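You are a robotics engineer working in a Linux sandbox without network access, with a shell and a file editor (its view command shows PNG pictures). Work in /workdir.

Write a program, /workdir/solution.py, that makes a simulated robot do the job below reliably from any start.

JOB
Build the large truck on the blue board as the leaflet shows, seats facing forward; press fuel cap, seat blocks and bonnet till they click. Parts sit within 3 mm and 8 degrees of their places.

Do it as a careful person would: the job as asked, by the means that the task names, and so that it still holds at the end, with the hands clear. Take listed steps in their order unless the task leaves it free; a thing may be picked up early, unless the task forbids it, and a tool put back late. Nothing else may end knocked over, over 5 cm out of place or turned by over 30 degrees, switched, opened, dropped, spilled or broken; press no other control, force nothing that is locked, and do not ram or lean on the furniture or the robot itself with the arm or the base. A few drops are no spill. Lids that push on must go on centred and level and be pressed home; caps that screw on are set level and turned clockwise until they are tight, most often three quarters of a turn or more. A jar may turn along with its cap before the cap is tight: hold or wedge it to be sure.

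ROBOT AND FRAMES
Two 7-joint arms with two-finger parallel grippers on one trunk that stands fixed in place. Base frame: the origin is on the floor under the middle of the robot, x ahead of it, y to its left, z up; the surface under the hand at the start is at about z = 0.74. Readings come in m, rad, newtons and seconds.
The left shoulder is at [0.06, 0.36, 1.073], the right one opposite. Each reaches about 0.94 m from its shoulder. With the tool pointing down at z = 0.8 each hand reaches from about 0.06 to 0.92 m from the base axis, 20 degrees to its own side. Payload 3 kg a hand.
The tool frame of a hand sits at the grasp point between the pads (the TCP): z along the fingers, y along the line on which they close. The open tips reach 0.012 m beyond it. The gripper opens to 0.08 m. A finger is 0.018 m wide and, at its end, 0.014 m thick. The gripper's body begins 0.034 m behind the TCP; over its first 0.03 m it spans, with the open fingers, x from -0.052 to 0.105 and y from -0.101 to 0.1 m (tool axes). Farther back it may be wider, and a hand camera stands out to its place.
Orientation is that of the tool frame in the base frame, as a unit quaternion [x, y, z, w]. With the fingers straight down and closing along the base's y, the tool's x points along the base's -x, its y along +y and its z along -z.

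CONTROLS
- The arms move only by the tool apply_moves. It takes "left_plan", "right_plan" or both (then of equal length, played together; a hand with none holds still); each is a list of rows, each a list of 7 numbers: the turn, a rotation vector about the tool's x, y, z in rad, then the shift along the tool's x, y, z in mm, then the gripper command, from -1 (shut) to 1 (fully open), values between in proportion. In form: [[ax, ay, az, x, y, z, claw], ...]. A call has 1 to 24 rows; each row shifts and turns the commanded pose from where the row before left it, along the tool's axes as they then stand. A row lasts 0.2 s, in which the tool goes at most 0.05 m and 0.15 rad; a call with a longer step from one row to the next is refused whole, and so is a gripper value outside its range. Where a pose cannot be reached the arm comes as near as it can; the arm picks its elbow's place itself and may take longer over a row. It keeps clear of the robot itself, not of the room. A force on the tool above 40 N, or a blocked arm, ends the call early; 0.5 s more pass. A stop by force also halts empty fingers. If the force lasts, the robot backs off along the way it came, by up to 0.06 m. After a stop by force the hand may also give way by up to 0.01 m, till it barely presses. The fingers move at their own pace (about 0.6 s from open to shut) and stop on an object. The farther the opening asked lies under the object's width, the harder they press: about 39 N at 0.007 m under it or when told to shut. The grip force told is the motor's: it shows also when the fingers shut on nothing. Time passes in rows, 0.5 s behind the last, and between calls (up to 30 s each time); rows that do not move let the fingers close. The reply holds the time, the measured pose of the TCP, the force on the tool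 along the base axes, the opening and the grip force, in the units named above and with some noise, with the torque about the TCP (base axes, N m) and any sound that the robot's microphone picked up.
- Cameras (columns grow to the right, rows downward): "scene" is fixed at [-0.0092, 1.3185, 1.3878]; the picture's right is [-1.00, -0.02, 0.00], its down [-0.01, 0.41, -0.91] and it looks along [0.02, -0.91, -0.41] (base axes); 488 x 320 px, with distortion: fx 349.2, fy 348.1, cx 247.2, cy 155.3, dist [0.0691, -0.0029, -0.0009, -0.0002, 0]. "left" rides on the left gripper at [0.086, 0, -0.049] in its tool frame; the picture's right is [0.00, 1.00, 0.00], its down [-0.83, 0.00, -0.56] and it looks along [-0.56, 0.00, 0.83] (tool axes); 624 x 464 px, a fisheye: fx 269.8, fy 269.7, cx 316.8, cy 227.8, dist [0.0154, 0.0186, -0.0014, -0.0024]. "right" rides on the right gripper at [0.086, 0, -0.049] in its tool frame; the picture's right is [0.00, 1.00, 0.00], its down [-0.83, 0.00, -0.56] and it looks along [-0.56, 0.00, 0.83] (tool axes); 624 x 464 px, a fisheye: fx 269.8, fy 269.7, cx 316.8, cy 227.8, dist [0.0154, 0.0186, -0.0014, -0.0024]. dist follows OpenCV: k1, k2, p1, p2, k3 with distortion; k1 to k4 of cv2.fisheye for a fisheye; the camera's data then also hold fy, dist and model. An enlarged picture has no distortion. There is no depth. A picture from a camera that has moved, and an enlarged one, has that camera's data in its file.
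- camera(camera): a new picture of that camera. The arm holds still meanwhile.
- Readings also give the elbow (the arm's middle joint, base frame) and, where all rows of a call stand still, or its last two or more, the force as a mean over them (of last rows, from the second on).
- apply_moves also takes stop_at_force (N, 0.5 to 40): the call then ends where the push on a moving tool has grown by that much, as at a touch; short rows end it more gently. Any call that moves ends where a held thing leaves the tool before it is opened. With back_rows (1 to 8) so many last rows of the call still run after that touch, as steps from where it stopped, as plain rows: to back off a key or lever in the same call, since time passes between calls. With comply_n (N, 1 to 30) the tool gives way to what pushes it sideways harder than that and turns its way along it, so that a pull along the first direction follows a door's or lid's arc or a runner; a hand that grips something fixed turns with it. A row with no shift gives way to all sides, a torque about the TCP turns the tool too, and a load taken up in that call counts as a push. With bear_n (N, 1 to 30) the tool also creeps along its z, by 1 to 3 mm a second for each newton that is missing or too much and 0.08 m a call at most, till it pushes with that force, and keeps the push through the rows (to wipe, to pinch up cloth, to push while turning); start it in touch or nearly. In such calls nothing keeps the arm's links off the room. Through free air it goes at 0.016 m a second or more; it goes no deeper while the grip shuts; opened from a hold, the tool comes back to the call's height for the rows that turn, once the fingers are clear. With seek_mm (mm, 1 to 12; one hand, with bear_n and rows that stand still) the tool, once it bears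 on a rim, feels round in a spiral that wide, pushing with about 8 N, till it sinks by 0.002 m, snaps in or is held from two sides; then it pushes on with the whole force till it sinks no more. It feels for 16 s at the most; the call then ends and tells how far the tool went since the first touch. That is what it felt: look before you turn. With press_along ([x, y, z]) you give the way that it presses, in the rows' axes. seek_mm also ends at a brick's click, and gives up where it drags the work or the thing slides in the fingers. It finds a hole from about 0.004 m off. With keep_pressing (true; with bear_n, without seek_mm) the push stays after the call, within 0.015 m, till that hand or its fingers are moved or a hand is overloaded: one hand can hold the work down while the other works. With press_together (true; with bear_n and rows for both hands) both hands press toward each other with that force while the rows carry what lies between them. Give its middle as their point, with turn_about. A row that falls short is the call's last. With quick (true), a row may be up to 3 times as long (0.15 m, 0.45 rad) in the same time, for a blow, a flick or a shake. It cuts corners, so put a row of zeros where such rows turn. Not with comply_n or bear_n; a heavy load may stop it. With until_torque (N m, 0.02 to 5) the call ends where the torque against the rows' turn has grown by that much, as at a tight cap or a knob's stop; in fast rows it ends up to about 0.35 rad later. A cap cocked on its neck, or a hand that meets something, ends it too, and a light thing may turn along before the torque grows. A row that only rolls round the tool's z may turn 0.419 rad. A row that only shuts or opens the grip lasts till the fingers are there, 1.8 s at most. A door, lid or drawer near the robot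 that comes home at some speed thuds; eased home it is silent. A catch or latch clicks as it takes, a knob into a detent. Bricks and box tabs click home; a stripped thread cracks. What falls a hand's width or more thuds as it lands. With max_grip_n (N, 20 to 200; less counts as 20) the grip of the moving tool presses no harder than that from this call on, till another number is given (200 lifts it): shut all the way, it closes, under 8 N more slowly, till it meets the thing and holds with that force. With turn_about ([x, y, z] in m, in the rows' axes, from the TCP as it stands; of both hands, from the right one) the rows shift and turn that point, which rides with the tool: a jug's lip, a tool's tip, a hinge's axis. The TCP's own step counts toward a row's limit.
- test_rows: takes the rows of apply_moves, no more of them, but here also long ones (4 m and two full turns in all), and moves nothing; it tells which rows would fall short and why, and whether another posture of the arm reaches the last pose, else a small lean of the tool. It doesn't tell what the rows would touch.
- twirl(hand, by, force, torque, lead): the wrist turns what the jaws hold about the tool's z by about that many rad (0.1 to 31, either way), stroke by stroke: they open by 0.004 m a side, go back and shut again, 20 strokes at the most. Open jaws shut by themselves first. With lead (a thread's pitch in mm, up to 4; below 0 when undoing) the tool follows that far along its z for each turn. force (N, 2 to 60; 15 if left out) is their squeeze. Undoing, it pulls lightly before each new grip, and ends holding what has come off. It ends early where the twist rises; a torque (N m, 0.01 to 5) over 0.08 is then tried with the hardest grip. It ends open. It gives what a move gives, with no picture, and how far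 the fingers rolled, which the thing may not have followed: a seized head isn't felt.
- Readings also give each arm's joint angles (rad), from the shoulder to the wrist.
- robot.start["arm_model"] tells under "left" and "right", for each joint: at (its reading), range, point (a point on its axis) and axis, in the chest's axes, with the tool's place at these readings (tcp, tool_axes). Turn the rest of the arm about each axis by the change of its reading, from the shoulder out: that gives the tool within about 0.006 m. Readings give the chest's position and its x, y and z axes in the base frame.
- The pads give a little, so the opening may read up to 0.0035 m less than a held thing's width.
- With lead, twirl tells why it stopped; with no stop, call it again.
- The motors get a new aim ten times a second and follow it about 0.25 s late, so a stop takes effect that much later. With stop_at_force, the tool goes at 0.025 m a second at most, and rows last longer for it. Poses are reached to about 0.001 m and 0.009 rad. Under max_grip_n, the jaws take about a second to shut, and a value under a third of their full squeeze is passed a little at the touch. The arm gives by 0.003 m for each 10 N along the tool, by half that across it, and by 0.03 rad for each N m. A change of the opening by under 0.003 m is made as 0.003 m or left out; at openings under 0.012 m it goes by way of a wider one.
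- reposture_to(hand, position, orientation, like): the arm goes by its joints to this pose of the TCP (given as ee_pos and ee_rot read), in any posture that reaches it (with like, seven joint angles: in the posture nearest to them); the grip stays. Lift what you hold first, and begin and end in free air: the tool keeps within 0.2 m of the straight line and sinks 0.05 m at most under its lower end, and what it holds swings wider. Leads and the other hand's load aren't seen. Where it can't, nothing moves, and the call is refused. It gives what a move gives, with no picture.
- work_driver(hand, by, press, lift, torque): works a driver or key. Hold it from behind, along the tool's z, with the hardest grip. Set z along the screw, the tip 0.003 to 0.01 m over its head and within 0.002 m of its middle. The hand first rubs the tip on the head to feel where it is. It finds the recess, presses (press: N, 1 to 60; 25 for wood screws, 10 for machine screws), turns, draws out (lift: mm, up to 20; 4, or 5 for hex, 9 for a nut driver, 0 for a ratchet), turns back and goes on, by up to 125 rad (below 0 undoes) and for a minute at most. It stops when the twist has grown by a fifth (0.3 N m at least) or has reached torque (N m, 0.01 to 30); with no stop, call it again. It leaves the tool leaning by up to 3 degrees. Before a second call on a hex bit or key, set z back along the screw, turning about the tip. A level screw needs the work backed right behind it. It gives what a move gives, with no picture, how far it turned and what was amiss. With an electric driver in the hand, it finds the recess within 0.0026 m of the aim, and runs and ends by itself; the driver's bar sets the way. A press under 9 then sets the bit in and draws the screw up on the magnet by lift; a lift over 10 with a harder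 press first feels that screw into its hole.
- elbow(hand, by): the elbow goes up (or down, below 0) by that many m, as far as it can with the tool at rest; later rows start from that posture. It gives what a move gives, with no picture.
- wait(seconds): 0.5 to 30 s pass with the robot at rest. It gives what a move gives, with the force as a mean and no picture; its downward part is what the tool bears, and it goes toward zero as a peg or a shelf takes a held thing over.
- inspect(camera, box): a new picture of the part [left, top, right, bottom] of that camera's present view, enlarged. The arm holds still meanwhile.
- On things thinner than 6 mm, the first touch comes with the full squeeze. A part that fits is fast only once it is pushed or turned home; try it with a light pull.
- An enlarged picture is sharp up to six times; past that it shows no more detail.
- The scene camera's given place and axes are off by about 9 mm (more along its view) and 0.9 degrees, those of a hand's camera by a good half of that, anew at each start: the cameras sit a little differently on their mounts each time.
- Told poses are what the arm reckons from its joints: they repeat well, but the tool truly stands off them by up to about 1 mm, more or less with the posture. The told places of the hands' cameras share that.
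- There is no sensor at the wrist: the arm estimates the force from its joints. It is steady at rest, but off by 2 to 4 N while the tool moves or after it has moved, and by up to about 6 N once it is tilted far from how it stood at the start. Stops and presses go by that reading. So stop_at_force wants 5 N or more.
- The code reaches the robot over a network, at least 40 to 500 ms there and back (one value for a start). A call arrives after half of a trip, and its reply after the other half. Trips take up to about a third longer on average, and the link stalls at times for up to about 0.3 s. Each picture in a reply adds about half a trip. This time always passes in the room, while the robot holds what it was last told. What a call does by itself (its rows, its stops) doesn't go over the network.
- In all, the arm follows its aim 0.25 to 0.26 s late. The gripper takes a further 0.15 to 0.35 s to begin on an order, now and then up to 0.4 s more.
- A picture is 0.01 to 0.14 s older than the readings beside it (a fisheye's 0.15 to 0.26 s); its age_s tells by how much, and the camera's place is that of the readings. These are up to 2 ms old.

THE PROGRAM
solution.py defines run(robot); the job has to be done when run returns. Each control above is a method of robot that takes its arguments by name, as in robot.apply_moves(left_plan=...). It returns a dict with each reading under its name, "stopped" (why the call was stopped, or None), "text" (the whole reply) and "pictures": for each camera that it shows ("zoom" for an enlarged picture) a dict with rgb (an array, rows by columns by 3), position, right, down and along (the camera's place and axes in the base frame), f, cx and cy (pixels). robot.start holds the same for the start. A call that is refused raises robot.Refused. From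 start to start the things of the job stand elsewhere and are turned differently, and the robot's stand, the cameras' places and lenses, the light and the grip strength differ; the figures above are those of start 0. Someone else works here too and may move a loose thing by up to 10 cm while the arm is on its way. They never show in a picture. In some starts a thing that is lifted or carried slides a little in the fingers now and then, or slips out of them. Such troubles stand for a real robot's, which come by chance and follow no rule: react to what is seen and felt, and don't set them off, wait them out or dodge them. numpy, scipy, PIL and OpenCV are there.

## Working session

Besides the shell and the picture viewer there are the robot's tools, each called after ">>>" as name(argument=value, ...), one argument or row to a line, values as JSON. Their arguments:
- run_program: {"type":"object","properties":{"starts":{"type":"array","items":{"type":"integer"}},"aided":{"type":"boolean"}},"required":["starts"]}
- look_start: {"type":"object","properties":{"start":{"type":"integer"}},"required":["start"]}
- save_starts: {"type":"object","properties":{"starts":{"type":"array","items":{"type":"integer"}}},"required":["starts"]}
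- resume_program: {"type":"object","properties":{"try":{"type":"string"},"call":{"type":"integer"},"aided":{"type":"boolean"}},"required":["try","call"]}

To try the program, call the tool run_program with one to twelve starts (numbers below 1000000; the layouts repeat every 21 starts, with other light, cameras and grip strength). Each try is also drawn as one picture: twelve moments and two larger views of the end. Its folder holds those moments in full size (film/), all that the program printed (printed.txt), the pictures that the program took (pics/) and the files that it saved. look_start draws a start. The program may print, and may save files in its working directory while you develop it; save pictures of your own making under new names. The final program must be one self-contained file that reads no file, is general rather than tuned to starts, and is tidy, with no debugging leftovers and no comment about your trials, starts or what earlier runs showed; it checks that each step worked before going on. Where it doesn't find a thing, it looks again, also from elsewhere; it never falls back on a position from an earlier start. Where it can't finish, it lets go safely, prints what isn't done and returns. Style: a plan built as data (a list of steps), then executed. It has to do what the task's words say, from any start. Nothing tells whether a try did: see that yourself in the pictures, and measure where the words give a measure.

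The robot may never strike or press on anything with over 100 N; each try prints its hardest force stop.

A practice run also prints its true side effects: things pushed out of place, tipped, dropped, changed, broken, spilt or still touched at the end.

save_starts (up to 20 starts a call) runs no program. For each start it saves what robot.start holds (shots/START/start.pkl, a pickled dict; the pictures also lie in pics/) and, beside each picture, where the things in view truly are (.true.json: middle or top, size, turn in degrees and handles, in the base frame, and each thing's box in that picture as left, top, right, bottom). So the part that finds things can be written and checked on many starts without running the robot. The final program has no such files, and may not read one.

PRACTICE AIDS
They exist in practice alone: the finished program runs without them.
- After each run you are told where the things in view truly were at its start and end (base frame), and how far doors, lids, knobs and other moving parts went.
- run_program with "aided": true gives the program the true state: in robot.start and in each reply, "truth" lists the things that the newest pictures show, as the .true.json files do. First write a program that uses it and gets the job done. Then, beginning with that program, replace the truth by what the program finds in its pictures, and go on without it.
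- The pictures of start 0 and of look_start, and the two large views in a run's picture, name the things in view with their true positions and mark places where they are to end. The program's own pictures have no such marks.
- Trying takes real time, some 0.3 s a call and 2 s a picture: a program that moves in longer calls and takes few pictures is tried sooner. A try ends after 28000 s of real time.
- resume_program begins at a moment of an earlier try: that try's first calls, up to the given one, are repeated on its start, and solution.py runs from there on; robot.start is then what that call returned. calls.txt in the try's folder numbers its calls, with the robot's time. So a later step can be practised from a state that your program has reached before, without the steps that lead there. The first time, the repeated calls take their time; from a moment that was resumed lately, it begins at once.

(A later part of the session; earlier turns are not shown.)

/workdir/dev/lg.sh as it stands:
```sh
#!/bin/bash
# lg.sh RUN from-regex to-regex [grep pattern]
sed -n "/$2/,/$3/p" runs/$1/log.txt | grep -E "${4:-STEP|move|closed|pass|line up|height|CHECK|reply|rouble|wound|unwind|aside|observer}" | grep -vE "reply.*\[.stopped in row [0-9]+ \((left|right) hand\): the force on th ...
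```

View /workdir/runs/033_start16/film.png

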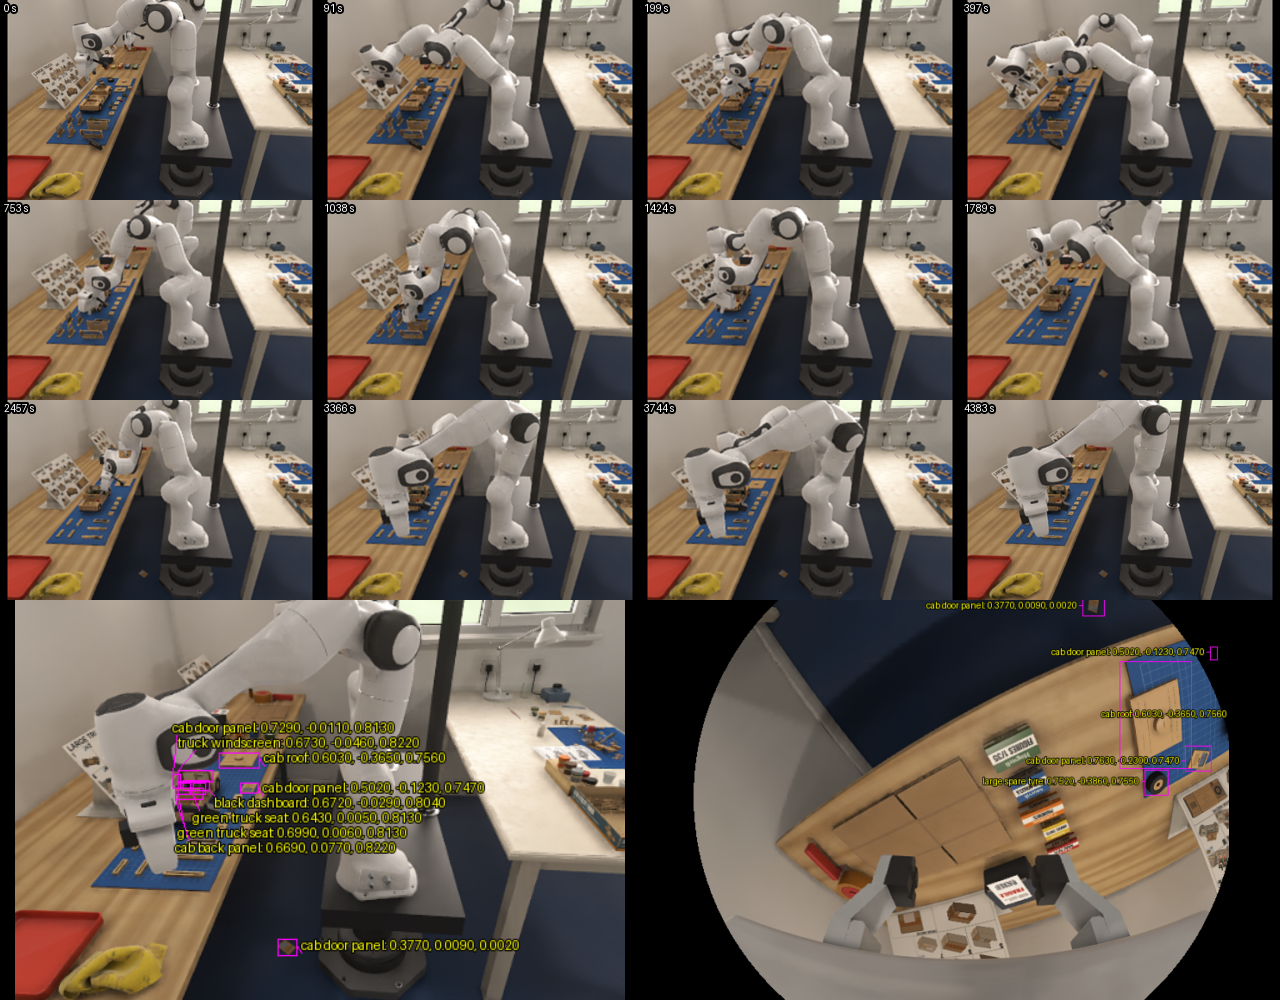

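```bash
cd /workdir; export OMP_NUM_THREADS=1 OPENBLAS_NUM_THREADS=1; W=190 bash dev/lg.sh 033_start16 "STEP 14 " "STEP 19 " "STEP|look|refit" | head -24; echo; W=190 bash dev/lg.sh 032_start16 "STEP 13 " "STEP 16 " "STEP|look|refit" | head -44;  python3 dev/rv.py 033_start16 521 555 604 634
```

```text
[519] === STEP 14 door
[521] look left 0.3 538 6 [1.9 -1.0 -0.7 -4.4 6.4 4.08] [1.2 -0.0 1.98]
[521] refit door 0.3 [-3.5 3.8 -6.9 0.5 82.2 -15.68]
[526] look left 0.3 39 1 [-0.4 0.0 0.8 -1.9 0.7 0.15] [1.2 -0.0 1.98]
[526] refit door 0.5 [1.1 2.5 0.0 32.3 1.9 -0.94]
[534] look right 0.6 209 2 [-0.1 -0.7 -0.2 -1.7 -0.5 4.18] [1.3 0.2 1.15]
[535] look left 0.6 456 2 [-0.6 0.0 -0.1 -0.7 5.3 5.19] [1.2 3.0 -0.01]
[537] look right 0.6 230 2 [-0.3 0.8 0.4 -3.6 0.2 3.44] [1.4 2.2 -0.01]
[538] look left 0.6 355 2 [-1.2 -2.1 0.0 -1.4 3.7 6.12] [1.0 0.8 0.45]
[540] look right 0.6 247 2 [-0.5 -0.5 0.1 -2.0 -0.0 3.16] [1.2 1.0 -0.17]
[541] look left 0.7 286 2 [-1.3 -2.2 0.2 -0.6 3.1 5.09] [1.0 0.6 -0.55]
[550] look right 0.6 244 2 [-0.5 -0.7 0.1 -1.8 0.0 3.19] [1.1 0.8 -1.09]
[551] look left 0.7 256 2 [-1.5 -2.3 0.1 -0.5 1.0 3.57] [0.9 0.8 -2.67]
[552] === STEP 15 door
[555] look left 0.0 1 1 [-0.1 0.4 -0.2 -1.3 0.5 1.78] [0.9 0.8 -2.67]
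[555] refit door 0.0 False
[557] look left 0.0 1 1 [-0.6 0.5 0.3 0.9 -1.6 3.79] [0.9 0.8 -2.67]
[559] look left 0.4 319 6 [-1.2 0.1 0.0 3.0 -1.3 4.75] [2.5 4.9 -1.01]
[561] look left 0.5 390 2 [-0.3 1.7 0.3 -0.3 -0.5 5.35] [1.3 5.3 1.65]
[563] look left 0.4 95 7 [-0.4 1.8 -0.3 -0.6 -2.7 6.18] [1.0 4.8 2.27]
[565] look left 0.4 1094 3 [-1.1 2.4 -0 -0.1 4.2 5.16] [0.9 5.1 -0.26]
[567] look right 0.3 1015 3 [-2.2 -0.8 0.2 4.2 -1.9 3.39] [0.9 0.3 1.27]
[569] look right 0.6 236 4 [-0.9 -2.2 0.7 1.1 -4.5 3.53] [0.9 -0.9 -0.03]
[571] look right 0.6 448 2 [-2.2 -0.1 0.1 2.3 -0.6 3.24] [0.8 -0.1 -1.62]

[493] === STEP 13 windscreen
[496] look left 0.0 1 1 [0.2 -0.4 0.5 -0.1 -0.4 -0.5 ] [0.6 0.4 -0.9 ]
[496] refit windscreen 0.5 [-3.6 0.2 0.4 -78.5 1.8 -0.85]
[499] look left 0.0 1 1 [0.7 -0.4 0.7 -0.9 -0.4 0.21] [0.6 0.4 -0.9 ]
[499] refit windscreen 0.5 [-4.3 0.2 -0.6 -84.1 4.8 -3.4 ]
[509] look right 0.6 321 1 [-1.4 -1.3 0.3 1.0 -5.2 -0.75] [0.8 -0.1 -0.11]
[510] look left 0.6 616 2 [-1.1 -1.6 0.2 -0.5 2.0 2.85] [0.7 0.2 1.45]
[512] look right 0.5 287 2 [-1.6 -1.6 0.2 1.8 -5.5 -0.86] [0.8 -0.3 -0.05]
[513] look left 0.5 667 2 [-1.1 -2.0 0.1 -0.6 2.0 2.6 ] [0.7 0.2 0.78]
[518] look right 0.4 395 2 [-1.5 -1.5 0.3 1.4 -5.8 -0.32] [0.8 -0.0 0.21]
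[519] look left 0.5 571 3 [-1.0 -1.9 0.1 -0.6 1.7 2.42] [0.7 0.2 1.28]
[519] === STEP 14 door
[521] look left 0.3 542 6 [3.4 -1.9 -0.1 -3.0 6.8 1.14] [1.7 0.1 0.53]
[521] refit door 0.6 [-1.6 3.7 -6.5 31.7 18.0 1.01]
[526] look left 0.2 45 1 [-0.2 -0.5 0.8 -1.4 0.9 0.65] [1.7 0.1 0.53]
[526] refit door 0.5 [1.1 3.4 0.4 -16.6 -1.6 -0.93]
[534] look right 0.6 299 2 [-0.5 -1.5 -0.9 3.6 -3.7 4.11] [1.4 -0.2 -0.42]
[535] look left 0.6 443 2 [-0.2 0.2 0.0 -1.1 4.2 3.54] [1.1 3.3 -0.53]
[537] look right 0.6 316 2 [-0.6 0.5 -0.1 1.2 -3.6 2.39] [1.1 1.9 -1.5 ]
[538] look left 0.6 359 2 [-0.3 -2.3 0.0 -2.2 2.8 4.51] [0.9 0.7 -0.39]
[540] look right 0.6 331 3 [-0.6 -1.7 -0.6 3.8 -4.3 2.61] [1.1 0.1 -1.54]
[541] look left 0.6 411 2 [-0.2 0.4 0.1 -0.9 3.3 3.09] [1.1 3.7 -1.46]
[544] look right 0.6 252 3 [-0.3 2.3 -0.2 2.4 -2.0 1.73] [1.2 4.1 -2.5 ]
[545] look left 0.6 306 2 [-0.4 0.5 -0.0 -0.5 2.1 3.06] [1.0 3.7 -1.43]
[549] look right 0.6 305 2 [-0.6 0.8 0.0 0.6 -3.2 2.2 ] [1.0 2.3 -2.09]
[550] look left 0.5 375 2 [-0.3 -2.1 0.1 -1.7 2.9 4.76] [0.9 0.8 0.02]
[552] look right 0.6 328 2 [-0.7 -1.7 -0.7 4.1 -4.5 2.88] [1.2 0.1 -1.37]
[553] look left 0.5 412 2 [-0.1 0.5 0.1 -0.8 3.6 3.48] [1.1 3.8 -0.73]
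[555] look right 0.5 255 2 [-0.3 2.3 0.8 -3.6 -2.8 1.82] [1.2 2.8 -0.99]
[556] look left 0.6 299 2 [-0.2 -0.3 0.4 -0.6 2.0 3.04] [1.0 2.9 -1.04]
[562] look right 0.5 261 2 [-0.6 0.2 0.8 -1.6 -2.5 1.12] [1.3 1.7 -0.29]
[563] look left 0.7 228 3 [-0.4 -1.0 0.0 -0.9 1.5 3.51] [0.9 2.0 -1.11]
[564] === STEP 15 door
[566] look left 0.0 1 1 [0.4 0.4 0.2 -1.7 -0.8 2.32] [0.9 2.0 -1.11]
[566] refit door 0.0 False
[568] look left 0.0 1 1 [0.3 0.6 0.7 0.8 -3.7 2.04] [0.9 2.0 -1.11]
[570] look left 0.4 317 7 [-0.3 0.0 0.0 2.9 -2.4 3.51] [2.3 5.1 -0.95]
[572] look left 0.4 395 3 [0.9 1.7 0.1 -0.6 -0.2 4.37] [1.4 5.5 1.7 ]
[574] look left 0.4 93 7 [-0.3 -0.2 0.0 -0.7 -5.7 4.6 ] [-0 2.1 -1.85]
[576] look left 0.5 792 2 [-0.3 -2.3 0.2 1.4 6.3 2.62] [1.0 0.6 0.46]
[579] look right 0.4 1026 3 [-1.2 -0.6 0.2 -1.6 -0.7 2.23] [0.8 0.2 0.5 ]
[581] look left 0.4 417 7 [1.7 -1.5 0.4 -0.2 7.9 -0.25] [0.6 0.0 0.21]
[581] refit door 0.7 [-0.1 1.5 0.1 0.9 14 -3.45]
[586] look left 0.4 74 1 [1.1 -2.0 0.8 -0.0 0.2 4.11] [0.6 0.1 0.57]
```

View /tmp/a.png

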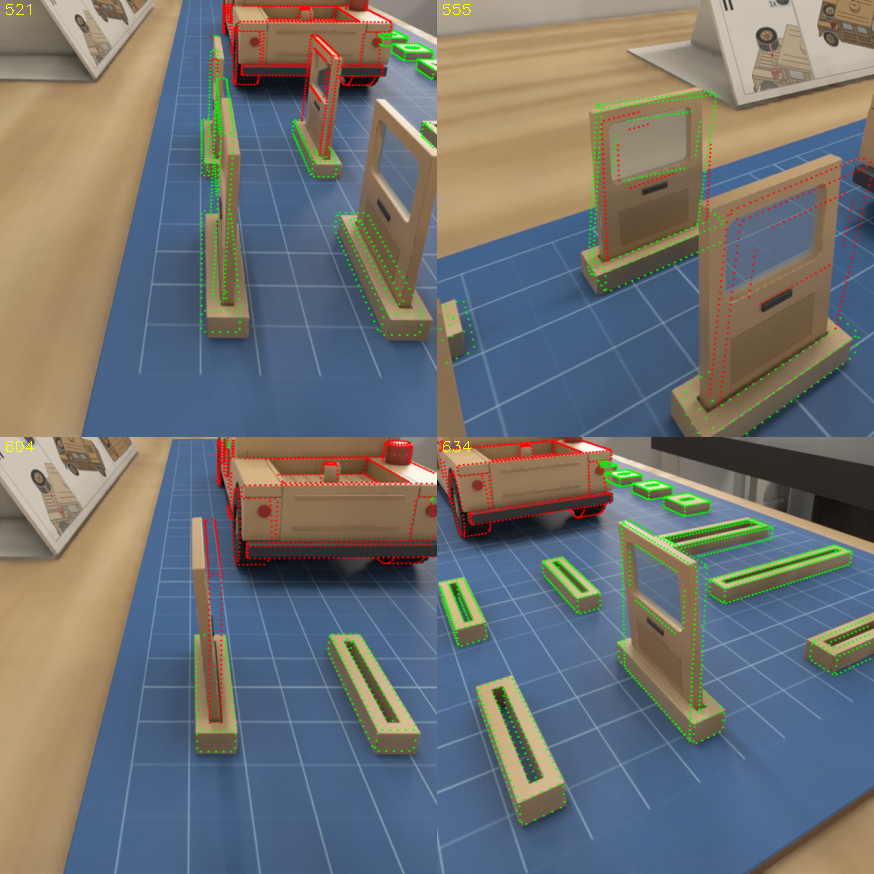

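```bash
cd /workdir; cat src/c_vision.py; sed -n '/^def locate/,/^def /p' src/*.py | head -5
```

```text
# ---------------------------------------------------------------- pictures and model fitting

# Colours as (red - green, blue - green) of the logarithms, relative to the truck's wood, and their spreads.
COLOURS = {"wood": ((0.04, -0.05), (0.12, 0.24)), "green": ((-0.22, -0.03), (0.09, 0.17)),
           "grey": ((-0.17, 0.29), (0.11, 0.14)), "red": ((0.7, 0.25), (0.38, 0.3))}


class View:
    """An enlarged picture, with the pose of the camera that took it."""

    def __init__(self, picture, pose, white=0.0):
        self.pose = pose
        self.focal = picture["f"]
        self.middle = np.array([picture["cx"], picture["cy"]])
        self.size = np.array(picture["rgb"].shape[1::-1])
        self.image = cv2.GaussianBlur(np.log(picture["rgb"].astype(np.float32) + 10), (0, 0), 0.9)
        self.white, self.likenesses = white, {}
        self.noise = max(0.004, 3 * float(np.median(norm(self.image[:, 2:] - self.image[:, :-2]))) / 2)
        self.blockers, self.fixed_edges = [], np.zeros(self.size[::-1], np.float32)

    @property
    def eye(self):
        return self.pose[:3, 3]

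    def likeness(self, colour):
        """An image that tells, from 0 to 1, how well each pixel fits a colour."""
        if colour not in self.likenesses:
            balanced = cv2.GaussianBlur(self.image, (0, 0), 0.7) - self.white
            middle, spread = np.float32(COLOURS[colour])
            away = (balanced[..., ::2] - balanced[..., 1:2] - middle) / spread
            away[(self.image[..., ::2] > 5.55) & (away < 0)] = 0
            self.likenesses[colour] = 1 / (1 + (away ** 2).sum(-1) ** 3)
        return self.likenesses[colour]

    def project(self, points):
        """Pixel positions and depths."""
        local = (points - self.eye) @ self.pose[:3, :3]
        depth = np.maximum(local[..., 2], 1e-3)
        return self.middle + self.focal * local[..., :2] / depth[..., None], depth

    def rays(self, pixels):
        flat = (pixels - self.middle) / self.focal
        return unit(np.concatenate([flat, np.ones_like(flat[..., :1])], -1) @ self.pose[:3, :3].T)

    def holds(self, pixels, border=4):
        return ((pixels > border) & (pixels < self.size - 1 - border)).all(-1)

    def read(self, pixels, image=None):
        """The values of an image at a table of pixel positions."""
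        return cv2.remap(self.image if image is None else image, pixels.astype(np.float32), None,
                         cv2.INTER_LINEAR, borderMode=cv2.BORDER_REPLICATE)

    def sees(self, points, obstacles, margin=0.4 * MM):
        """Which points are in the picture and are not behind any of the (shape, pose) pairs."""
        seen = self.holds(self.project(points)[0])
        for shape, pose in [*obstacles, *self.blockers]:
            if seen.any():
                back = inverse(pose)
                near = moved(back, points[seen] + 1.5 * MM * unit(self.eye - points[seen]))
                seen[seen] = ~shape.hides(near, moved(back, self.eye), margin)
        return seen


def visible_edges(view, shape, pose, obstacles):
    """The numbers of the edge samples of a shape that show in a view."""
    index = shape.edges_facing(moved(inverse(pose), view.eye), view.holds(view.project(moved(pose, shape.points))[0]))
    return index[view.sees(moved(pose, shape.points[index]), obstacles)]


def draw_edges(image, view, things, value):
    """Draws over the edges of (shape, pose) pairs in an image of a view, of any scale."""
    for shape, pose in things:
        index = visible_edges(view, shape, pose, [])
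        reach = shape.tangents[index] * (6 if shape is BOARD else 1.5) * MM
        ends = np.stack([view.project(moved(pose, shape.points[index] + side * reach))[0] for side in SIDES], 1)
        cv2.polylines(image, list((ends * len(image) / view.size[1]).round().astype(np.int32)), False, value, 3)


class Matches:
    """Candidate picture edges across the projected model edges, for one view."""

    def __init__(self, view, points, tangents, reach, colour=None, lines=False):
        self.view = view
        self.pixels, depth = view.project(points)
        along = unit(view.project(points + MM * tangents)[0] - self.pixels)
        self.normals = along[:, ::-1] * [-1, 1]
        self.scale = view.focal / depth
        half = int(np.ceil(max(2.0, reach * np.median(self.scale)))) + 3
        steps = np.arange(-half, half + 1.0)
        across = self.pixels[:, None] + self.normals[:, None] * steps[:, None]
        before, middle, after = (view.read(across + k * along[:, None]) for k in (-1.5, 0, 1.5))
        profile = (before + middle + after) / 3
        if lines:
            red = profile[..., 0]
            strength = (red[:, 2:-2] - np.maximum(red[:, :-4], red[:, 4:])) / 2
            strength = np.pad(strength * (profile[..., 2] > red + 0.1).all(1, keepdims=True), ((0, 0), (1, 1)))
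        else:
            strength = norm(profile[:, 2:] - profile[:, :-2]) / 2 - norm(after - before)[:, 1:-1] / 3
        low, peak, high = strength[:, :-2], strength[:, 1:-1], strength[:, 2:]
        is_peak = (peak > low) & (peak >= high) & (peak > 0.7 * view.noise)
        self.offsets = steps[2:-2] + np.where(is_peak, 0.5 * (high - low) / np.maximum(2 * peak - low - high, 1e-9), 0)
        self.support = np.where(is_peak, np.abs(peak) / (np.abs(peak) + 2 * view.noise), 0)
        if colour:
            beside = [view.read(across[:, 2:-2] + k * self.normals[:, None], view.likeness(colour)) for k in (-3, 3)]
            self.support *= 0.2 + 0.8 * np.maximum(*beside)

    def choose(self, points, width):
        """For moved points: the gap to the likeliest edge in metres, its support, and the slope."""
        pixels = self.view.project(points)[0]
        gaps = (self.offsets - ((pixels - self.pixels) * self.normals).sum(1)[:, None]) / self.scale[:, None]
        width = np.maximum(width, 0.7 / self.scale)[:, None]
        merit = self.support * np.exp(-0.5 * (gaps / width) ** 2)
        best = np.arange(len(points)), merit.argmax(1)
        flat = (pixels - self.view.middle) / self.view.focal
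        slope = np.c_[self.normals, -(flat * self.normals).sum(1)] @ self.view.pose[:3, :3].T
        return gaps[best], merit[best], slope


def narrowing(reach):
    """Ever finer tolerances for matching edges."""
    return np.geomspace(reach / 2, 0.3 * MM, 1 + max(1, round(np.log(reach / (0.6 * MM)) / np.log(2.3))))


@dataclass
class Fit:
    pose: np.ndarray
    score: float
    count: int


def fit(views, shape, pose, obstacles=(), reach=3 * MM, slack=(0.01, 0.3)):
    """Moves a shape until its edges lie on those in the views.

    slack is the expected error of the pose as (metres, radians), or a matrix that weighs a step from it.
    Edges that the truck or the stands would explain as well count little toward the score.
    """
    prior = np.diag(np.repeat(slack, 3) ** -2.0) if np.ndim(slack) == 1 else slack
    start = pose
    for width in narrowing(reach):
        found = []
        for view in views:
            index = visible_edges(view, shape, pose, obstacles)
            if len(index):
                tangents = shape.tangents[index] @ pose[:3, :3].T
                points = moved(pose, shape.points[index])
                found.append((index, Matches(view, points, tangents, 2.5 * width, shape.colour)))
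        if not found:
            return Fit(pose, 0.0, 0)
        for _ in range(4):
            centre = moved(pose, shape.centre)
            away = np.r_[centre - moved(start, shape.centre), difference(pose, start)[3:]]
            information, pull, merits = prior.copy(), -prior @ away, []
            for index, matches in found:
                points = moved(pose, shape.points[index])
                gaps, merit, slope = matches.choose(points, width)
                rows = np.hstack([slope, np.cross(points - centre, slope)])
                weighted = rows.T * merit / (3 * width) ** 2
                information += weighted @ rows
                pull += weighted @ gaps
                merits.append(merit)
            pose = nudge(np.linalg.solve(information, pull), centre) @ pose
    explained = [matches.view.read(matches.pixels[None], matches.view.fixed_edges)[0] for _, matches in found]
    weights = 1 - 0.9 * np.concatenate(explained)
    score = np.average(np.concatenate(merits), weights=weights) * filled(views, shape, pose, obstacles)
    return Fit(pose, float(score), len(weights))


def filled(views, shape, pose, obstacles):
    """How far the shape's faces show its own colour."""
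    every = max(1, len(shape.skin) // 250)
    points, normals = moved(pose, shape.skin[::every]), shape.skin_normals[::every] @ pose[:3, :3].T
    total, weight = 0.0, 1e-6
    for view in views:
        facing = (unit(view.eye - points) * normals).sum(1)
        shows = facing > 0.1
        shows[shows] = view.sees(points[shows], obstacles)
        if shows.any():
            total += facing[shows] @ view.read(view.project(points[shows])[0][None], view.likeness(shape.colour))[0]
            weight += facing[shows].sum()
    return min(1.0, 0.3 + total / weight)


def grid_lines():
    """Sample points and directions of the lines that are printed on the board."""
    xs, ys = np.arange(-400, 401, 20.0), np.arange(-185, 116, 20.0)
    rows = [(x + 10, y, 0, 1, 0, 0) for x in xs[:-1] for y in ys]
    rows += [(x, y + 10, 0, 0, 1, 0) for x in xs for y in ys[:-1]]
    return np.array(rows)[:, :3] * MM, np.array(rows)[:, 3:]


GRID_POINTS, GRID_TANGENTS = grid_lines()


def landmarks(view, site, truck, obstacles, reach):
    """Matches for the truck, the stands, the board and its grid: a list of (points, matches, on the truck)."""
    found, standing = [], [(TRUCK, truck), (STANDS, site)]
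    for shape, pose in [*standing, (BOARD, site)]:
        index = visible_edges(view, shape, pose, [other for other in standing if other[0] is not shape] + obstacles)
        found.append((moved(pose, shape.points[index]), shape.tangents[index] @ pose[:3, :3].T, shape))
    shows = view.sees(moved(site, GRID_POINTS), standing + obstacles, 2 * MM)
    found.append((moved(site, GRID_POINTS[shows]), GRID_TANGENTS[shows] @ site[:3, :3].T, None))
    return [(points, Matches(view, points, tangents, reach, lines=shape is None), shape is TRUCK)
            for points, tangents, shape in found if len(points)]


def register(view, site, truck, obstacles, reach, slack, about, play=(1e-6, 1e-6)):
    """Corrects the pose of a view by the landmarks in it, and returns the fit of the truck, which may slide.

    slack and play are the expected errors, in metres and radians, of the view about a point and of the truck.
    """
    prior = np.diag(np.r_[np.repeat(slack, 3), play[0], *play] ** -2.0)
    total, middle = np.zeros(9), truck[:3, 3]
    for width in narrowing(reach):
        found, seen, slid = landmarks(view, site, truck, obstacles, 2.5 * width), np.eye(4), np.eye(4)
        for _ in range(4):
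            information, pull, merits = prior.copy(), -prior @ total, np.zeros(1)
            for points, matches, on_truck in found:
                points = moved(seen @ slid if on_truck else seen, points)
                gaps, merit, slope = matches.choose(points, width)
                sliding = np.c_[slope[:, :2], np.cross(points - middle, slope)[:, 2]]
                rows = np.hstack([slope, np.cross(points - about, slope), sliding * on_truck])
                weighted = rows.T * merit / (3 * width) ** 2
                information += weighted @ rows
                pull += weighted @ gaps
                merits = merit if on_truck else merits
            step = np.linalg.solve(information, pull)
            seen, total = nudge(step[:6], about) @ seen, total + step
            slid = nudge(np.r_[step[6:8], 0, 0, 0, step[8]], middle) @ slid
        view.pose, truck = inverse(seen) @ view.pose, slid @ truck
    return Fit(truck, float(merits.mean()), len(merits))


def likely_shifts(view, truck, obstacles, reach):
    """The distinct level shifts within a reach that bring the truck's edges best onto those in a view."""
    index = visible_edges(view, TRUCK, truck, obstacles)
    if len(index) < 100:
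        return []
    index = index[::1 + len(index) // 400]
    points, steps = moved(truck, TRUCK.points[index]), np.linspace(-reach, reach, 19)
    matches = Matches(view, points, TRUCK.tangents[index] @ truck[:3, :3].T, 1.45 * reach)
    shifts = np.array([(x, y, 0) for x in steps for y in steps])
    merits = np.float32([matches.choose(points + shift, reach / 12)[1].mean() for shift in shifts])
    peaks = merits == cv2.dilate(merits.reshape(len(steps), -1), np.ones((3, 3), np.uint8)).ravel()
    return [shifts[k] for k in np.argsort(-merits) if peaks[k] and merits[k] > 0.8 * merits.max()][:3]


ARM_ERROR = 2.8 * MM


def locate(view, site, truck, obstacles, about):
    """Registers a view from several first guesses, because the truck's edges repeat every few millimetres.

    A shift that is too large for an error of the arm means that the truck has slid.
    """
    told = view.pose

    def registered(shift):
        slid = shift * (norm(shift) > ARM_ERROR)
        view.pose = shifted(told, slid - shift)
        result = register(view, site, shifted(truck, slid), obstacles, 3 * MM, (MM, 0.003), about, (0.6 * MM, 0.004))
        return result.score / (1 + 15 * norm(shift)), result, view.pose

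    results = [registered(np.zeros(3))]
    for reach in (5.5 * MM, 18 * MM):
        view.pose = told
        shifts = likely_shifts(view, truck, obstacles, reach)
        results += [registered(shift) for shift in shifts if norm(shift) > 0.7 * MM]
        _, best, view.pose = max(results, key=lambda result: result[0])
        if best.score > 0.45:
            break
    best.tries = len(results)  #dev
    return best
def locate(view, site, truck, obstacles, about):
    """Registers a view from several first guesses, because the truck's edges repeat every few millimetres.

    A shift that is too large for an error of the arm means that the truck has slid.
    """
```

```bash
cd /workdir; cat src/f_setup.py src/g_search.py
```

```text
# ---------------------------------------------------------------- finding the board and trimming the cameras

NOMINAL_BOARD_HEIGHT = 0.745


def board_rim(margin):
    """Points all round the board, a margin in millimetres outside its edge, in the truck's frame."""
    (x0, x1), (y0, y1) = BOARD_X, BOARD_Y
    points = [(x, y, 0) for x in np.linspace(x0 + 15, x1 - 15, 40) for y in (y0 - margin, y1 + margin)]
    points += [(x, y, 0) for y in np.linspace(y0 + 15, y1 - 15, 30) for x in (x0 - margin, x1 + margin)]
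    return np.array(points) * MM


def find_board(scene):
    """Finds the site roughly, as the place where the blue ends all round."""
    for reach, height in ((0.42, 1.12), (0.34, 1.2), (0.5, 1.2)):
        for arm in scene.arms:
            goal = frame((reach, 0.27 * arm.side, height), pointing(0, 15))
            raised = shifted(arm.pose, 0.03 * UP)
            arm.follow(arm.line(arm.pose, raised) + arm.line(raised, goal) + [goal] * 2)
        pictures = [arm.robot.camera(camera=arm.hand)["pictures"][arm.hand] for arm in scene.arms]

        def contrast(sites, margin):
            total = 0
            for arm, picture in zip(scene.arms, pictures):
                colour = cv2.GaussianBlur(np.log(picture["rgb"].astype(np.float32) + 10), (0, 0), 1)
                blue = np.clip((colour[..., 2] - colour[..., 0] - 0.1) / 0.35, 0, 1)
                rims = (arm.fisheye(moved(sites, board_rim(side * margin)), camera_pose(picture)) for side in SIDES)
                outer, inner = (cv2.remap(blue, rim.astype(np.float32), None, cv2.INTER_LINEAR) for rim in rims)
                total = total + (inner * (1 - outer)).mean(1) / 2
            return total

        site = at(550, 0, NOMINAL_BOARD_HEIGHT / MM, yaw=-90)
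        for step, count in ((12, 27), (2, 10)):
            grid = np.arange(-count, count + 1) * step * MM
            sites = shifted(site, np.array([(x, y, 0) for x in grid for y in grid]))
            scores = contrast(sites, max(step, 6))
            site = sites[scores.argmax()]
        if scores.max() > 0.15:
            return site
    raise Trouble("the blue board was not found")


def lock_on(view, site):
    """Registers a view of the truck whose pose may be a centimetre or two off; returns how well it fits."""
    start, results = view.pose, [(0.0, view.pose)]
    for shift in likely_shifts(view, site, [], 18 * MM):
        view.pose = shifted(start, -shift)
        results.append((register(view, site, site, [], 5 * MM, (0.01, 0.02), view.eye).score, view.pose))
    score, view.pose = max(results, key=lambda result: result[0])
    return score


def wood_colour(view, site):
    """The colour that the truck's top has in a view, without its brightness."""
    points = moved(site, TRUCK.skin[(TRUCK.skin_normals[:, 2] > 0.99) & (TRUCK.skin[:, 2] > 60 * MM)])
    colour = np.median(view.read(view.project(points[view.sees(points, [])])[0][None])[0], 0)
    return colour - colour.mean()


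def calibrate(scene):
    """Looks at the truck from several sides to learn the site and how the cameras sit on the hands."""
    scene.site = scene.truck = find_board(scene)
    sightings, centre = [], moved(scene.site, np.array([0, 0, 0.04]))
    for number, arm in enumerate(scene.arms):
        scene.park(arm.other)
        colours = []
        for yaw, pitch in ((20, -15), (-30, 25), (-100, -15), (-165, 15), (-120, 5), (-60, 0), (0, 0)):
            rotation = pointing(yaw * arm.side, pitch)
            pose = arm.camera_at(centre - 0.27 * rotation @ unit(np.array([-0.42, 0, 1])), rotation)
            if len(colours) >= 4 or arm.solve(pose[None])[1][0] > 2.5:
                continue
            try:
                scene.travel(arm, pose)
            except Trouble:
                continue
            view = arm.picture(moved(scene.site, TRUCK.corners))
            told = view.pose
            if lock_on(view, scene.site) > 0.2:
                sightings.append((number, told, view.pose))
                colours.append(wood_colour(view, scene.site))
        if len(colours) < 2:
            raise Trouble(f"the {arm.hand} camera does not make out the truck")
        arm.white = np.median(colours, 0)

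    def corrections(values):
        mounts = [nudge(values[k:k + 6], np.zeros(3)) for k in (0, 6)]
        return mounts, nudge(np.r_[values[12:15], 0, 0, values[15]], centre)

    def misfit(values):
        mounts, site = corrections(values)
        misses = [difference(site @ seen, told @ mounts[number]) for number, told, seen in sightings]
        spreads = np.tile(np.repeat([5 * MM, 0.01], 3), 2)
        return np.r_[np.ravel(misses / np.repeat([0.7 * MM, 0.002], 3)), values[:12] / spreads]

    mounts, site = corrections(least_squares(misfit, np.zeros(16), loss="soft_l1").x)
    scene.site = scene.truck = site @ scene.site
    for arm, mount in zip(scene.arms, mounts):
        arm.mount_error = mount


# ---------------------------------------------------------------- finding the parts

CELL, LEVEL, DIRECTIONS = 2 * MM, 5 * MM, 12
FAIR_FIT = 0.2


def overhead(view, image, low, size, level):
    """An image of a view, of any scale, as it lies on a level plane; rows run along x."""
    scale = image.shape[1] / view.size[0]
    middle = (view.middle + 0.5) * scale - 0.5
    lens = np.array([[view.focal * scale, 0, middle[0]], [0, view.focal * scale, middle[1]], [0, 0, 1]])
    plane = np.c_[[0, CELL, 0], [CELL, 0, 0], np.r_[low, level] - view.eye]
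    return cv2.warpPerspective(image, lens @ view.pose[:3, :3].T @ plane, tuple(size[::-1].tolist()),
                               flags=cv2.WARP_INVERSE_MAP | cv2.INTER_LINEAR)


def edge_images(view, colour, known, floor):
    """Small images of the edges that no known thing explains, one for each level direction in which
    the colour lies beside the edge, and last an image of how much each pixel counts."""
    scale = min(1.0, (view.eye[2] - floor) / view.focal / (0.7 * MM))
    image, likeness = (cv2.resize(whole, None, fx=scale, fy=scale, interpolation=cv2.INTER_AREA)
                       for whole in (view.image, view.likeness(colour)))
    down, right = np.gradient(image, axis=(0, 1))
    xx, xy, yy = (right * right).sum(-1), (right * down).sum(-1), (down * down).sum(-1)
    angle, strength = np.arctan2(2 * xy, xx - yy) / 2, np.sqrt(np.hypot(2 * xy, xx - yy))
    strength = np.maximum(0, strength - 0.5 * view.noise)
    strength = strength / (strength + view.noise)
    draw_edges(strength, view, known, 0)
    pixels = np.stack(np.meshgrid(*map(np.arange, strength.shape[::-1])), -1).astype(np.float32)
    across = np.stack([np.cos(angle), np.sin(angle)], -1)
    flat = (pixels / scale - view.middle) / view.focal
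    heading = unit((np.dstack([across, -(flat * across).sum(-1)]) @ view.pose[:3, :3].T)[..., :2]).astype(np.float32)
    beside = [strength * view.read(pixels + 2.5 * side * across, likeness) for side in SIDES]
    turns = np.arange(DIRECTIONS) * 2 * np.pi / DIRECTIONS
    cosines = heading @ np.float32([np.cos(turns), np.sin(turns)])
    edges = np.where(cosines > 0, beside[0][..., None], beside[1][..., None]) * (cosines ** 2) ** 2
    edges = cv2.dilate(edges, np.ones((3, 3), np.uint8))[1::2, 1::2]
    weight = (view.rays(pixels[1::2, 1::2] / scale)[..., 2:] ** 12).astype(np.float32)
    return np.dstack([edges * weight, weight])


def evidence(views, colour, known, low, size, floor, levels):
    """For each level, cell and direction: how well the views agree on an edge there."""
    total = np.zeros((levels, *size, DIRECTIONS + 1), np.float32)
    for view in views:
        footprint = np.argwhere(overhead(view, np.ones(view.size[::-1], np.uint8), low, size, floor))
        if len(footprint):
            first, last = footprint.min(0), footprint.max(0) + 1
            images = edge_images(view, colour, known, floor)
            for level in range(levels):
                total[level, first[0]:last[0], first[1]:last[1]] += overhead(
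                    view, images, low + first * CELL, last - first, floor + level * LEVEL)
    return (255 * total[..., :-1] / (total[..., -1:] + 0.02)).astype(np.uint8)


@dataclass(frozen=True)
class Rests:
    """Some ways for a part to lie, and how finely, at how many places and with how many guesses they are tried."""
    sides: int
    slants: int
    step: float
    effort: float
    guesses: int


UPRIGHT, ON_A_SIDE = Rests(1, 0, 3 * MM, 1.5e8, 5), Rests(6, 0, 4 * MM, 1e9, 10)
SLANTED, ANYHOW = Rests(6, 60, 7 * MM, 4e8, 16), Rests(6, 150, 7 * MM, 1.5e8, 16)


@functools.lru_cache(None)
def templates(kind, rests):
    """The rotations that a part may rest in, the height of its centre in each, and for each some edge
    samples as (level, x cell, y cell, direction) about that centre."""
    shape, numbers = SHAPES[kind], np.arange(rests.slants)
    heights, turns = 1 - (2 * numbers + 1) / max(1, rests.slants), numbers * 2.39996
    spread = np.c_[np.sqrt(1 - heights ** 2)[:, None] * np.c_[np.cos(turns), np.sin(turns)], heights]
    ups = [*np.vstack([np.eye(3)[::-1], -np.eye(3)])[:rests.sides], *spread]
    yaws = int(2 * np.pi * shape.radius / rests.step)
    spins = turn_matrix(np.arange(yaws)[:, None] * 2 * np.pi / yaws * UP)
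    rotations, centre_heights, samples = [], [], []
    for up in ups:
        rest = Rotation.align_vectors([UP], [up])[0].as_matrix()
        index = shape.edges_facing(shape.centre + up)
        index = index[np.abs(shape.tangents[index] @ up) < 0.75]
        if len(index) < 10:
            continue
        lengths = 1 + (np.minimum(shape.side_a[index] @ up, shape.side_b[index] @ up) < 0.05)
        index = np.repeat(index, lengths)
        index = index[np.linspace(0, len(index) - 1, 48).astype(int)]
        points, across = (shape.points[index] - shape.centre) @ rest.T, np.cross(shape.tangents[index] @ rest.T, UP)
        outward = (shape.side_a + shape.side_b)[index] @ rest.T + shape.drawn[index, None] * -points
        across *= np.where((across * outward).sum(1) > 0, -1, 1)[:, None]
        height = -((shape.corners - shape.centre) @ up).min()
        points, across = points @ np.swapaxes(spins, 1, 2), across @ np.swapaxes(spins, 1, 2)
        direction = np.round(np.arctan2(across[..., 1], across[..., 0]) / (2 * np.pi) * DIRECTIONS) % DIRECTIONS
        samples.append(np.dstack([(points[..., 2] + height) / LEVEL, points[..., :2] / CELL, direction]))
        rotations.append(spins @ rest)
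        centre_heights.append(np.full(yaws, height))
    return np.vstack(rotations), np.concatenate(centre_heights), np.vstack(samples).round().astype(int)


def best_matches(volume, places, samples):
    """The best pairs of a template and a place in a volume of evidence, as (score, template, place)."""
    offsets = (samples @ np.array(volume.strides)).astype(np.int32)
    volume, starts = volume.ravel(), (places * DIRECTIONS).astype(np.int32)
    best, turns, pairs = np.zeros(len(places), int), np.zeros(len(places), int), []
    for turn, row in enumerate(offsets):
        scores = volume[row[:, None] + starts].sum(0, dtype=np.uint16)
        pairs.append((scores.max(), turn, places[scores.argmax()]))
        turns[scores > best], best = turn, np.maximum(best, scores)
    return sorted([*pairs, *zip(best, turns, places)], reverse=True)[:3000]


def guesses(scene, views, kind, area, rests, on_things):
    """The poses within an area, given by two corners, at which a part's edges fit the views best."""
    shape, floor = SHAPES[kind], scene.site[2, 3] + TABLE_LEVEL * MM
    rotations, heights, samples = templates(kind, rests)
    border = np.abs(samples[..., 1:3]).max()
    low, size = area[0] - border * CELL, np.ceil((area[1] - area[0]) / CELL).astype(int) + 2 * border
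    grid = low + np.moveaxis(np.indices(size), 0, -1) * CELL
    ground = np.minimum(scene.relief().height(grid), np.inf if on_things else scene.site[2, 3])
    ground = np.round((ground - floor) / LEVEL).clip(0, 24).astype(np.uint8)
    grounds = [ground, *(change(ground, np.ones((15, 15), np.uint8)) for change in (cv2.erode, cv2.dilate))]
    known = [(BOARD, scene.site), *scene.obstacles()]
    volume = evidence(views, shape.colour, known, low, size, floor, int(ground.max()) + samples[..., 0].max() + 1)

    edges = volume[np.median(samples[..., 0]).astype(int) + 1].max(-1)
    busy = cv2.blur(edges.astype(np.float32), (2 * border, 2 * border))
    allowed = np.zeros(size, bool)
    allowed[border:-border, border:-border] = scene.is_on_table(grid)[border:-border, border:-border]
    cells = np.flatnonzero(allowed)
    cells = cells[np.argsort(-busy.ravel()[cells])[:int(rests.effort / samples[..., 0].size)]]
    places = np.unique(np.concatenate([cells + ground.size * level.ravel()[cells].astype(int) for level in grounds]))
    found = []
    for _, turn, place in best_matches(volume, places, samples):
        level, x, y = np.unravel_index(place, volume.shape[:3])
        centre = np.r_[grid[x, y], floor + level * LEVEL + heights[turn]]
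        pose = frame(centre - rotations[turn] @ shape.centre, rotations[turn])
        if len(found) < rests.guesses and all(apart(kind, pose, other) > 6 * MM for other in found):
            found.append(pose)
    return found


def overlap(scene, shape, pose, without=None):
    """The share of a shape that would lie well inside other things."""
    points = moved(pose, shape.hull_points)
    things = [(BOARD, scene.site), (LEAFLET, scene.leaflet), *scene.obstacles(without)]
    inside = [other.distance(moved(inverse(place), points)) < -2 * MM for other, place in things if place is not None]
    return np.any(inside, 0).mean()


def may_be_printed(scene, shape, pose):
    """Whether a pose is so near the leaflet that it may stem from the pictures on it."""
    if scene.leaflet is None:
        return False
    return LEAFLET.distance(moved(inverse(scene.leaflet) @ pose, shape.corners)).min() < 6 * MM


def best_fit(scene, views, part, starts, reach=4 * MM, slack=(4 * MM, 0.2)):
    """Fits a part from several first guesses and keeps the best result that is possible."""
    shape, obstacles, fits = part.shape, scene.obstacles(part), [Fit(None, 0.0, 0)]
    twins = [other.pose for other in scene.lying(part.kind) if other is not part]
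    for start in starts:
        centre = moved(start, shape.centre)
        near = [view for view in views if view.holds(view.project(centre)[0], -40)]
        near.sort(key=lambda view: norm(view.eye - centre))
        result = fit(near[:3], shape, start, obstacles, reach, slack)
        result.score *= min(1.0, result.count / (0.25 * len(shape.points)))
        result.score *= max(0, 1 - 5 * overlap(scene, shape, result.pose, part))
        if part.pose is None:
            doubts = sum(apart(part.kind, result.pose, empty) < 8 * MM for empty in part.not_at)
            result.score *= 0.7 ** (doubts + 2 * may_be_printed(scene, shape, result.pose))
        if all(apart(part.kind, result.pose, twin) > 8 * MM for twin in twins):
            fits.append(result)
    return max(fits, key=lambda result: result.score)


def find_leaflet(scene, views):
    """The pose of the leaflet's lower edge, where pale paper meets the table; None if it does not show."""
    floor = scene.site[2, 3] + TABLE_LEVEL * MM
    low, size = scene.site[:2, 3] + [0.0, -0.8], np.array([250, 800])
    pale = sum(overhead(view, np.minimum(1, 8 * view.likeness("grey")) * (view.image[..., 1] > 4.0), low, size, floor)
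               for view in views)
    seen = sum(overhead(view, np.ones(view.size[::-1], np.float32), low, size, floor) for view in views)
    pale = pale / np.maximum(seen, 1)
    spots = np.array([(x, y, TABLE_LEVEL) for x in range(-400, 401, 10) for y in range(135, 340, 3)]) * MM
    poses = scene.site @ shifted(np.array([at(yaw=yaw) for yaw in range(-24, 25, 2)])[:, None], spots)
    poses = poses.reshape(-1, 4, 4)

    def paleness(xs, y):
        points = moved(poses, np.array([(x, y, 0) for x in xs]) * MM)[..., :2]
        cells = ((points - low) / CELL + 0.5).astype(int).clip(0, size - 1)
        return pale[cells[..., 0], cells[..., 1]].mean(1)

    along = range(-200, 201, 25)
    scores = paleness(along, 3) - paleness(along, -5) - 0.2 * paleness((-240, -220, 220, 240), 3)
    log("leaflet", scores.max(), rep(inverse(scene.site) @ poses[scores.argmax()]))  #dev
    return poses[scores.argmax()] if scores.max() > 0.4 else None


def identify(scene, views, area, thorough):
    """Looks in the views for every lost part; when thorough, also toppled and on top of other things."""
    for part in scene.lost():
        starts = [] if part.taken_from is None else [part.taken_from]
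        starts += [scene.truck @ step.place for step in PLAN if step.kind == part.kind and (starts or part.not_at)]
        starts += [scene.site @ pose @ lean for pose in STAND_POSES.get(part.kind, ()) for lean in LEANS]
        likely = [] if part.kind in STAND_POSES else [ANYHOW if part.kind == "seat" else UPRIGHT]
        for rests in likely + [ON_A_SIDE, SLANTED] * thorough:
            starts += guesses(scene, views, part.kind, area, rests, thorough)
        result = best_fit(scene, views, part, starts)
        log("identify", part.kind, thorough, result.score, result.pose is not None and rep(inverse(scene.site) @ result.pose))  #dev
        if result.score > FAIR_FIT:
            part.pose = result.pose


def views_from(scene, way, targets, distance, radius):
    """Views from one direction of as many targets as the cameras can get at."""
    views = []
    for target in targets:
        try:
            views.append(scene.view_of(target, distance, radius, lambda eyes: 30 * (1 - unit(eyes - target) @ way)))
        except Trouble:
            log("no view", traceback.format_exc().splitlines()[-1])  #dev
            continue
    return views


def survey(scene):
    """Searches the whole working area, and again from other places while a part is missing."""
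    corners = moved(scene.site, np.array([(-540, TABLE_EDGE - 15, 0), (540, 260, 0)]) * MM)[:, :2]
    area, views = (corners.min(0), corners.max(0)), []
    for xs, ys in ((range(-420, 421, 168), (-150, 100)), (range(336, -337, -168), (-190, -25, 150))):
        spots = [(x, y, 0) for turn, x in enumerate(xs) for y in ys[::(-1) ** turn]]
        views += views_from(scene, UP, moved(scene.site, np.array(spots) * MM), 0.28, 0.168)
        if scene.leaflet is None:
            scene.leaflet = find_leaflet(scene, views)
        identify(scene, views, area, thorough=False)
        if not scene.lost():
            return
    identify(scene, views, area, thorough=True)


def search_near(scene, point):
    """Searches round the place where a part was last known, and then everywhere."""
    point = np.r_[point[:2], scene.site[2, 3]]
    corners = point + np.array([(1, 1, 0), (1, -1, 0), (-1, -1, 0), (-1, 1, 0)]) * 0.055
    views = views_from(scene, UP, corners, 0.25, 0.15)
    identify(scene, views, (point[:2] - 0.14, point[:2] + 0.14), thorough=True)
    if scene.lost():
        survey(scene)


def field_for(part):
    """The radius of a picture that shows a part and enough round it."""
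    return 0.055 + 0.5 * part.shape.radius


def close_look(scene, part, unlike=UP):
    """A near view of a part, from a direction unlike a given one."""
    relief, points = scene.relief(part), moved(part.pose, part.shape.hull_points[::4]) + MM * UP

    def rate(eyes):
        sight = unit(eyes - part.centre)
        hidden = 1 - relief.shows(points, eyes).mean(1)
        return 5 * hidden + 8 * np.maximum(0, sight @ unlike - 0.5) + 6 * (sight[:, 2] - 0.85) ** 2

    return scene.view_of(part.centre, 0.13 + part.shape.radius, field_for(part), rate)
```

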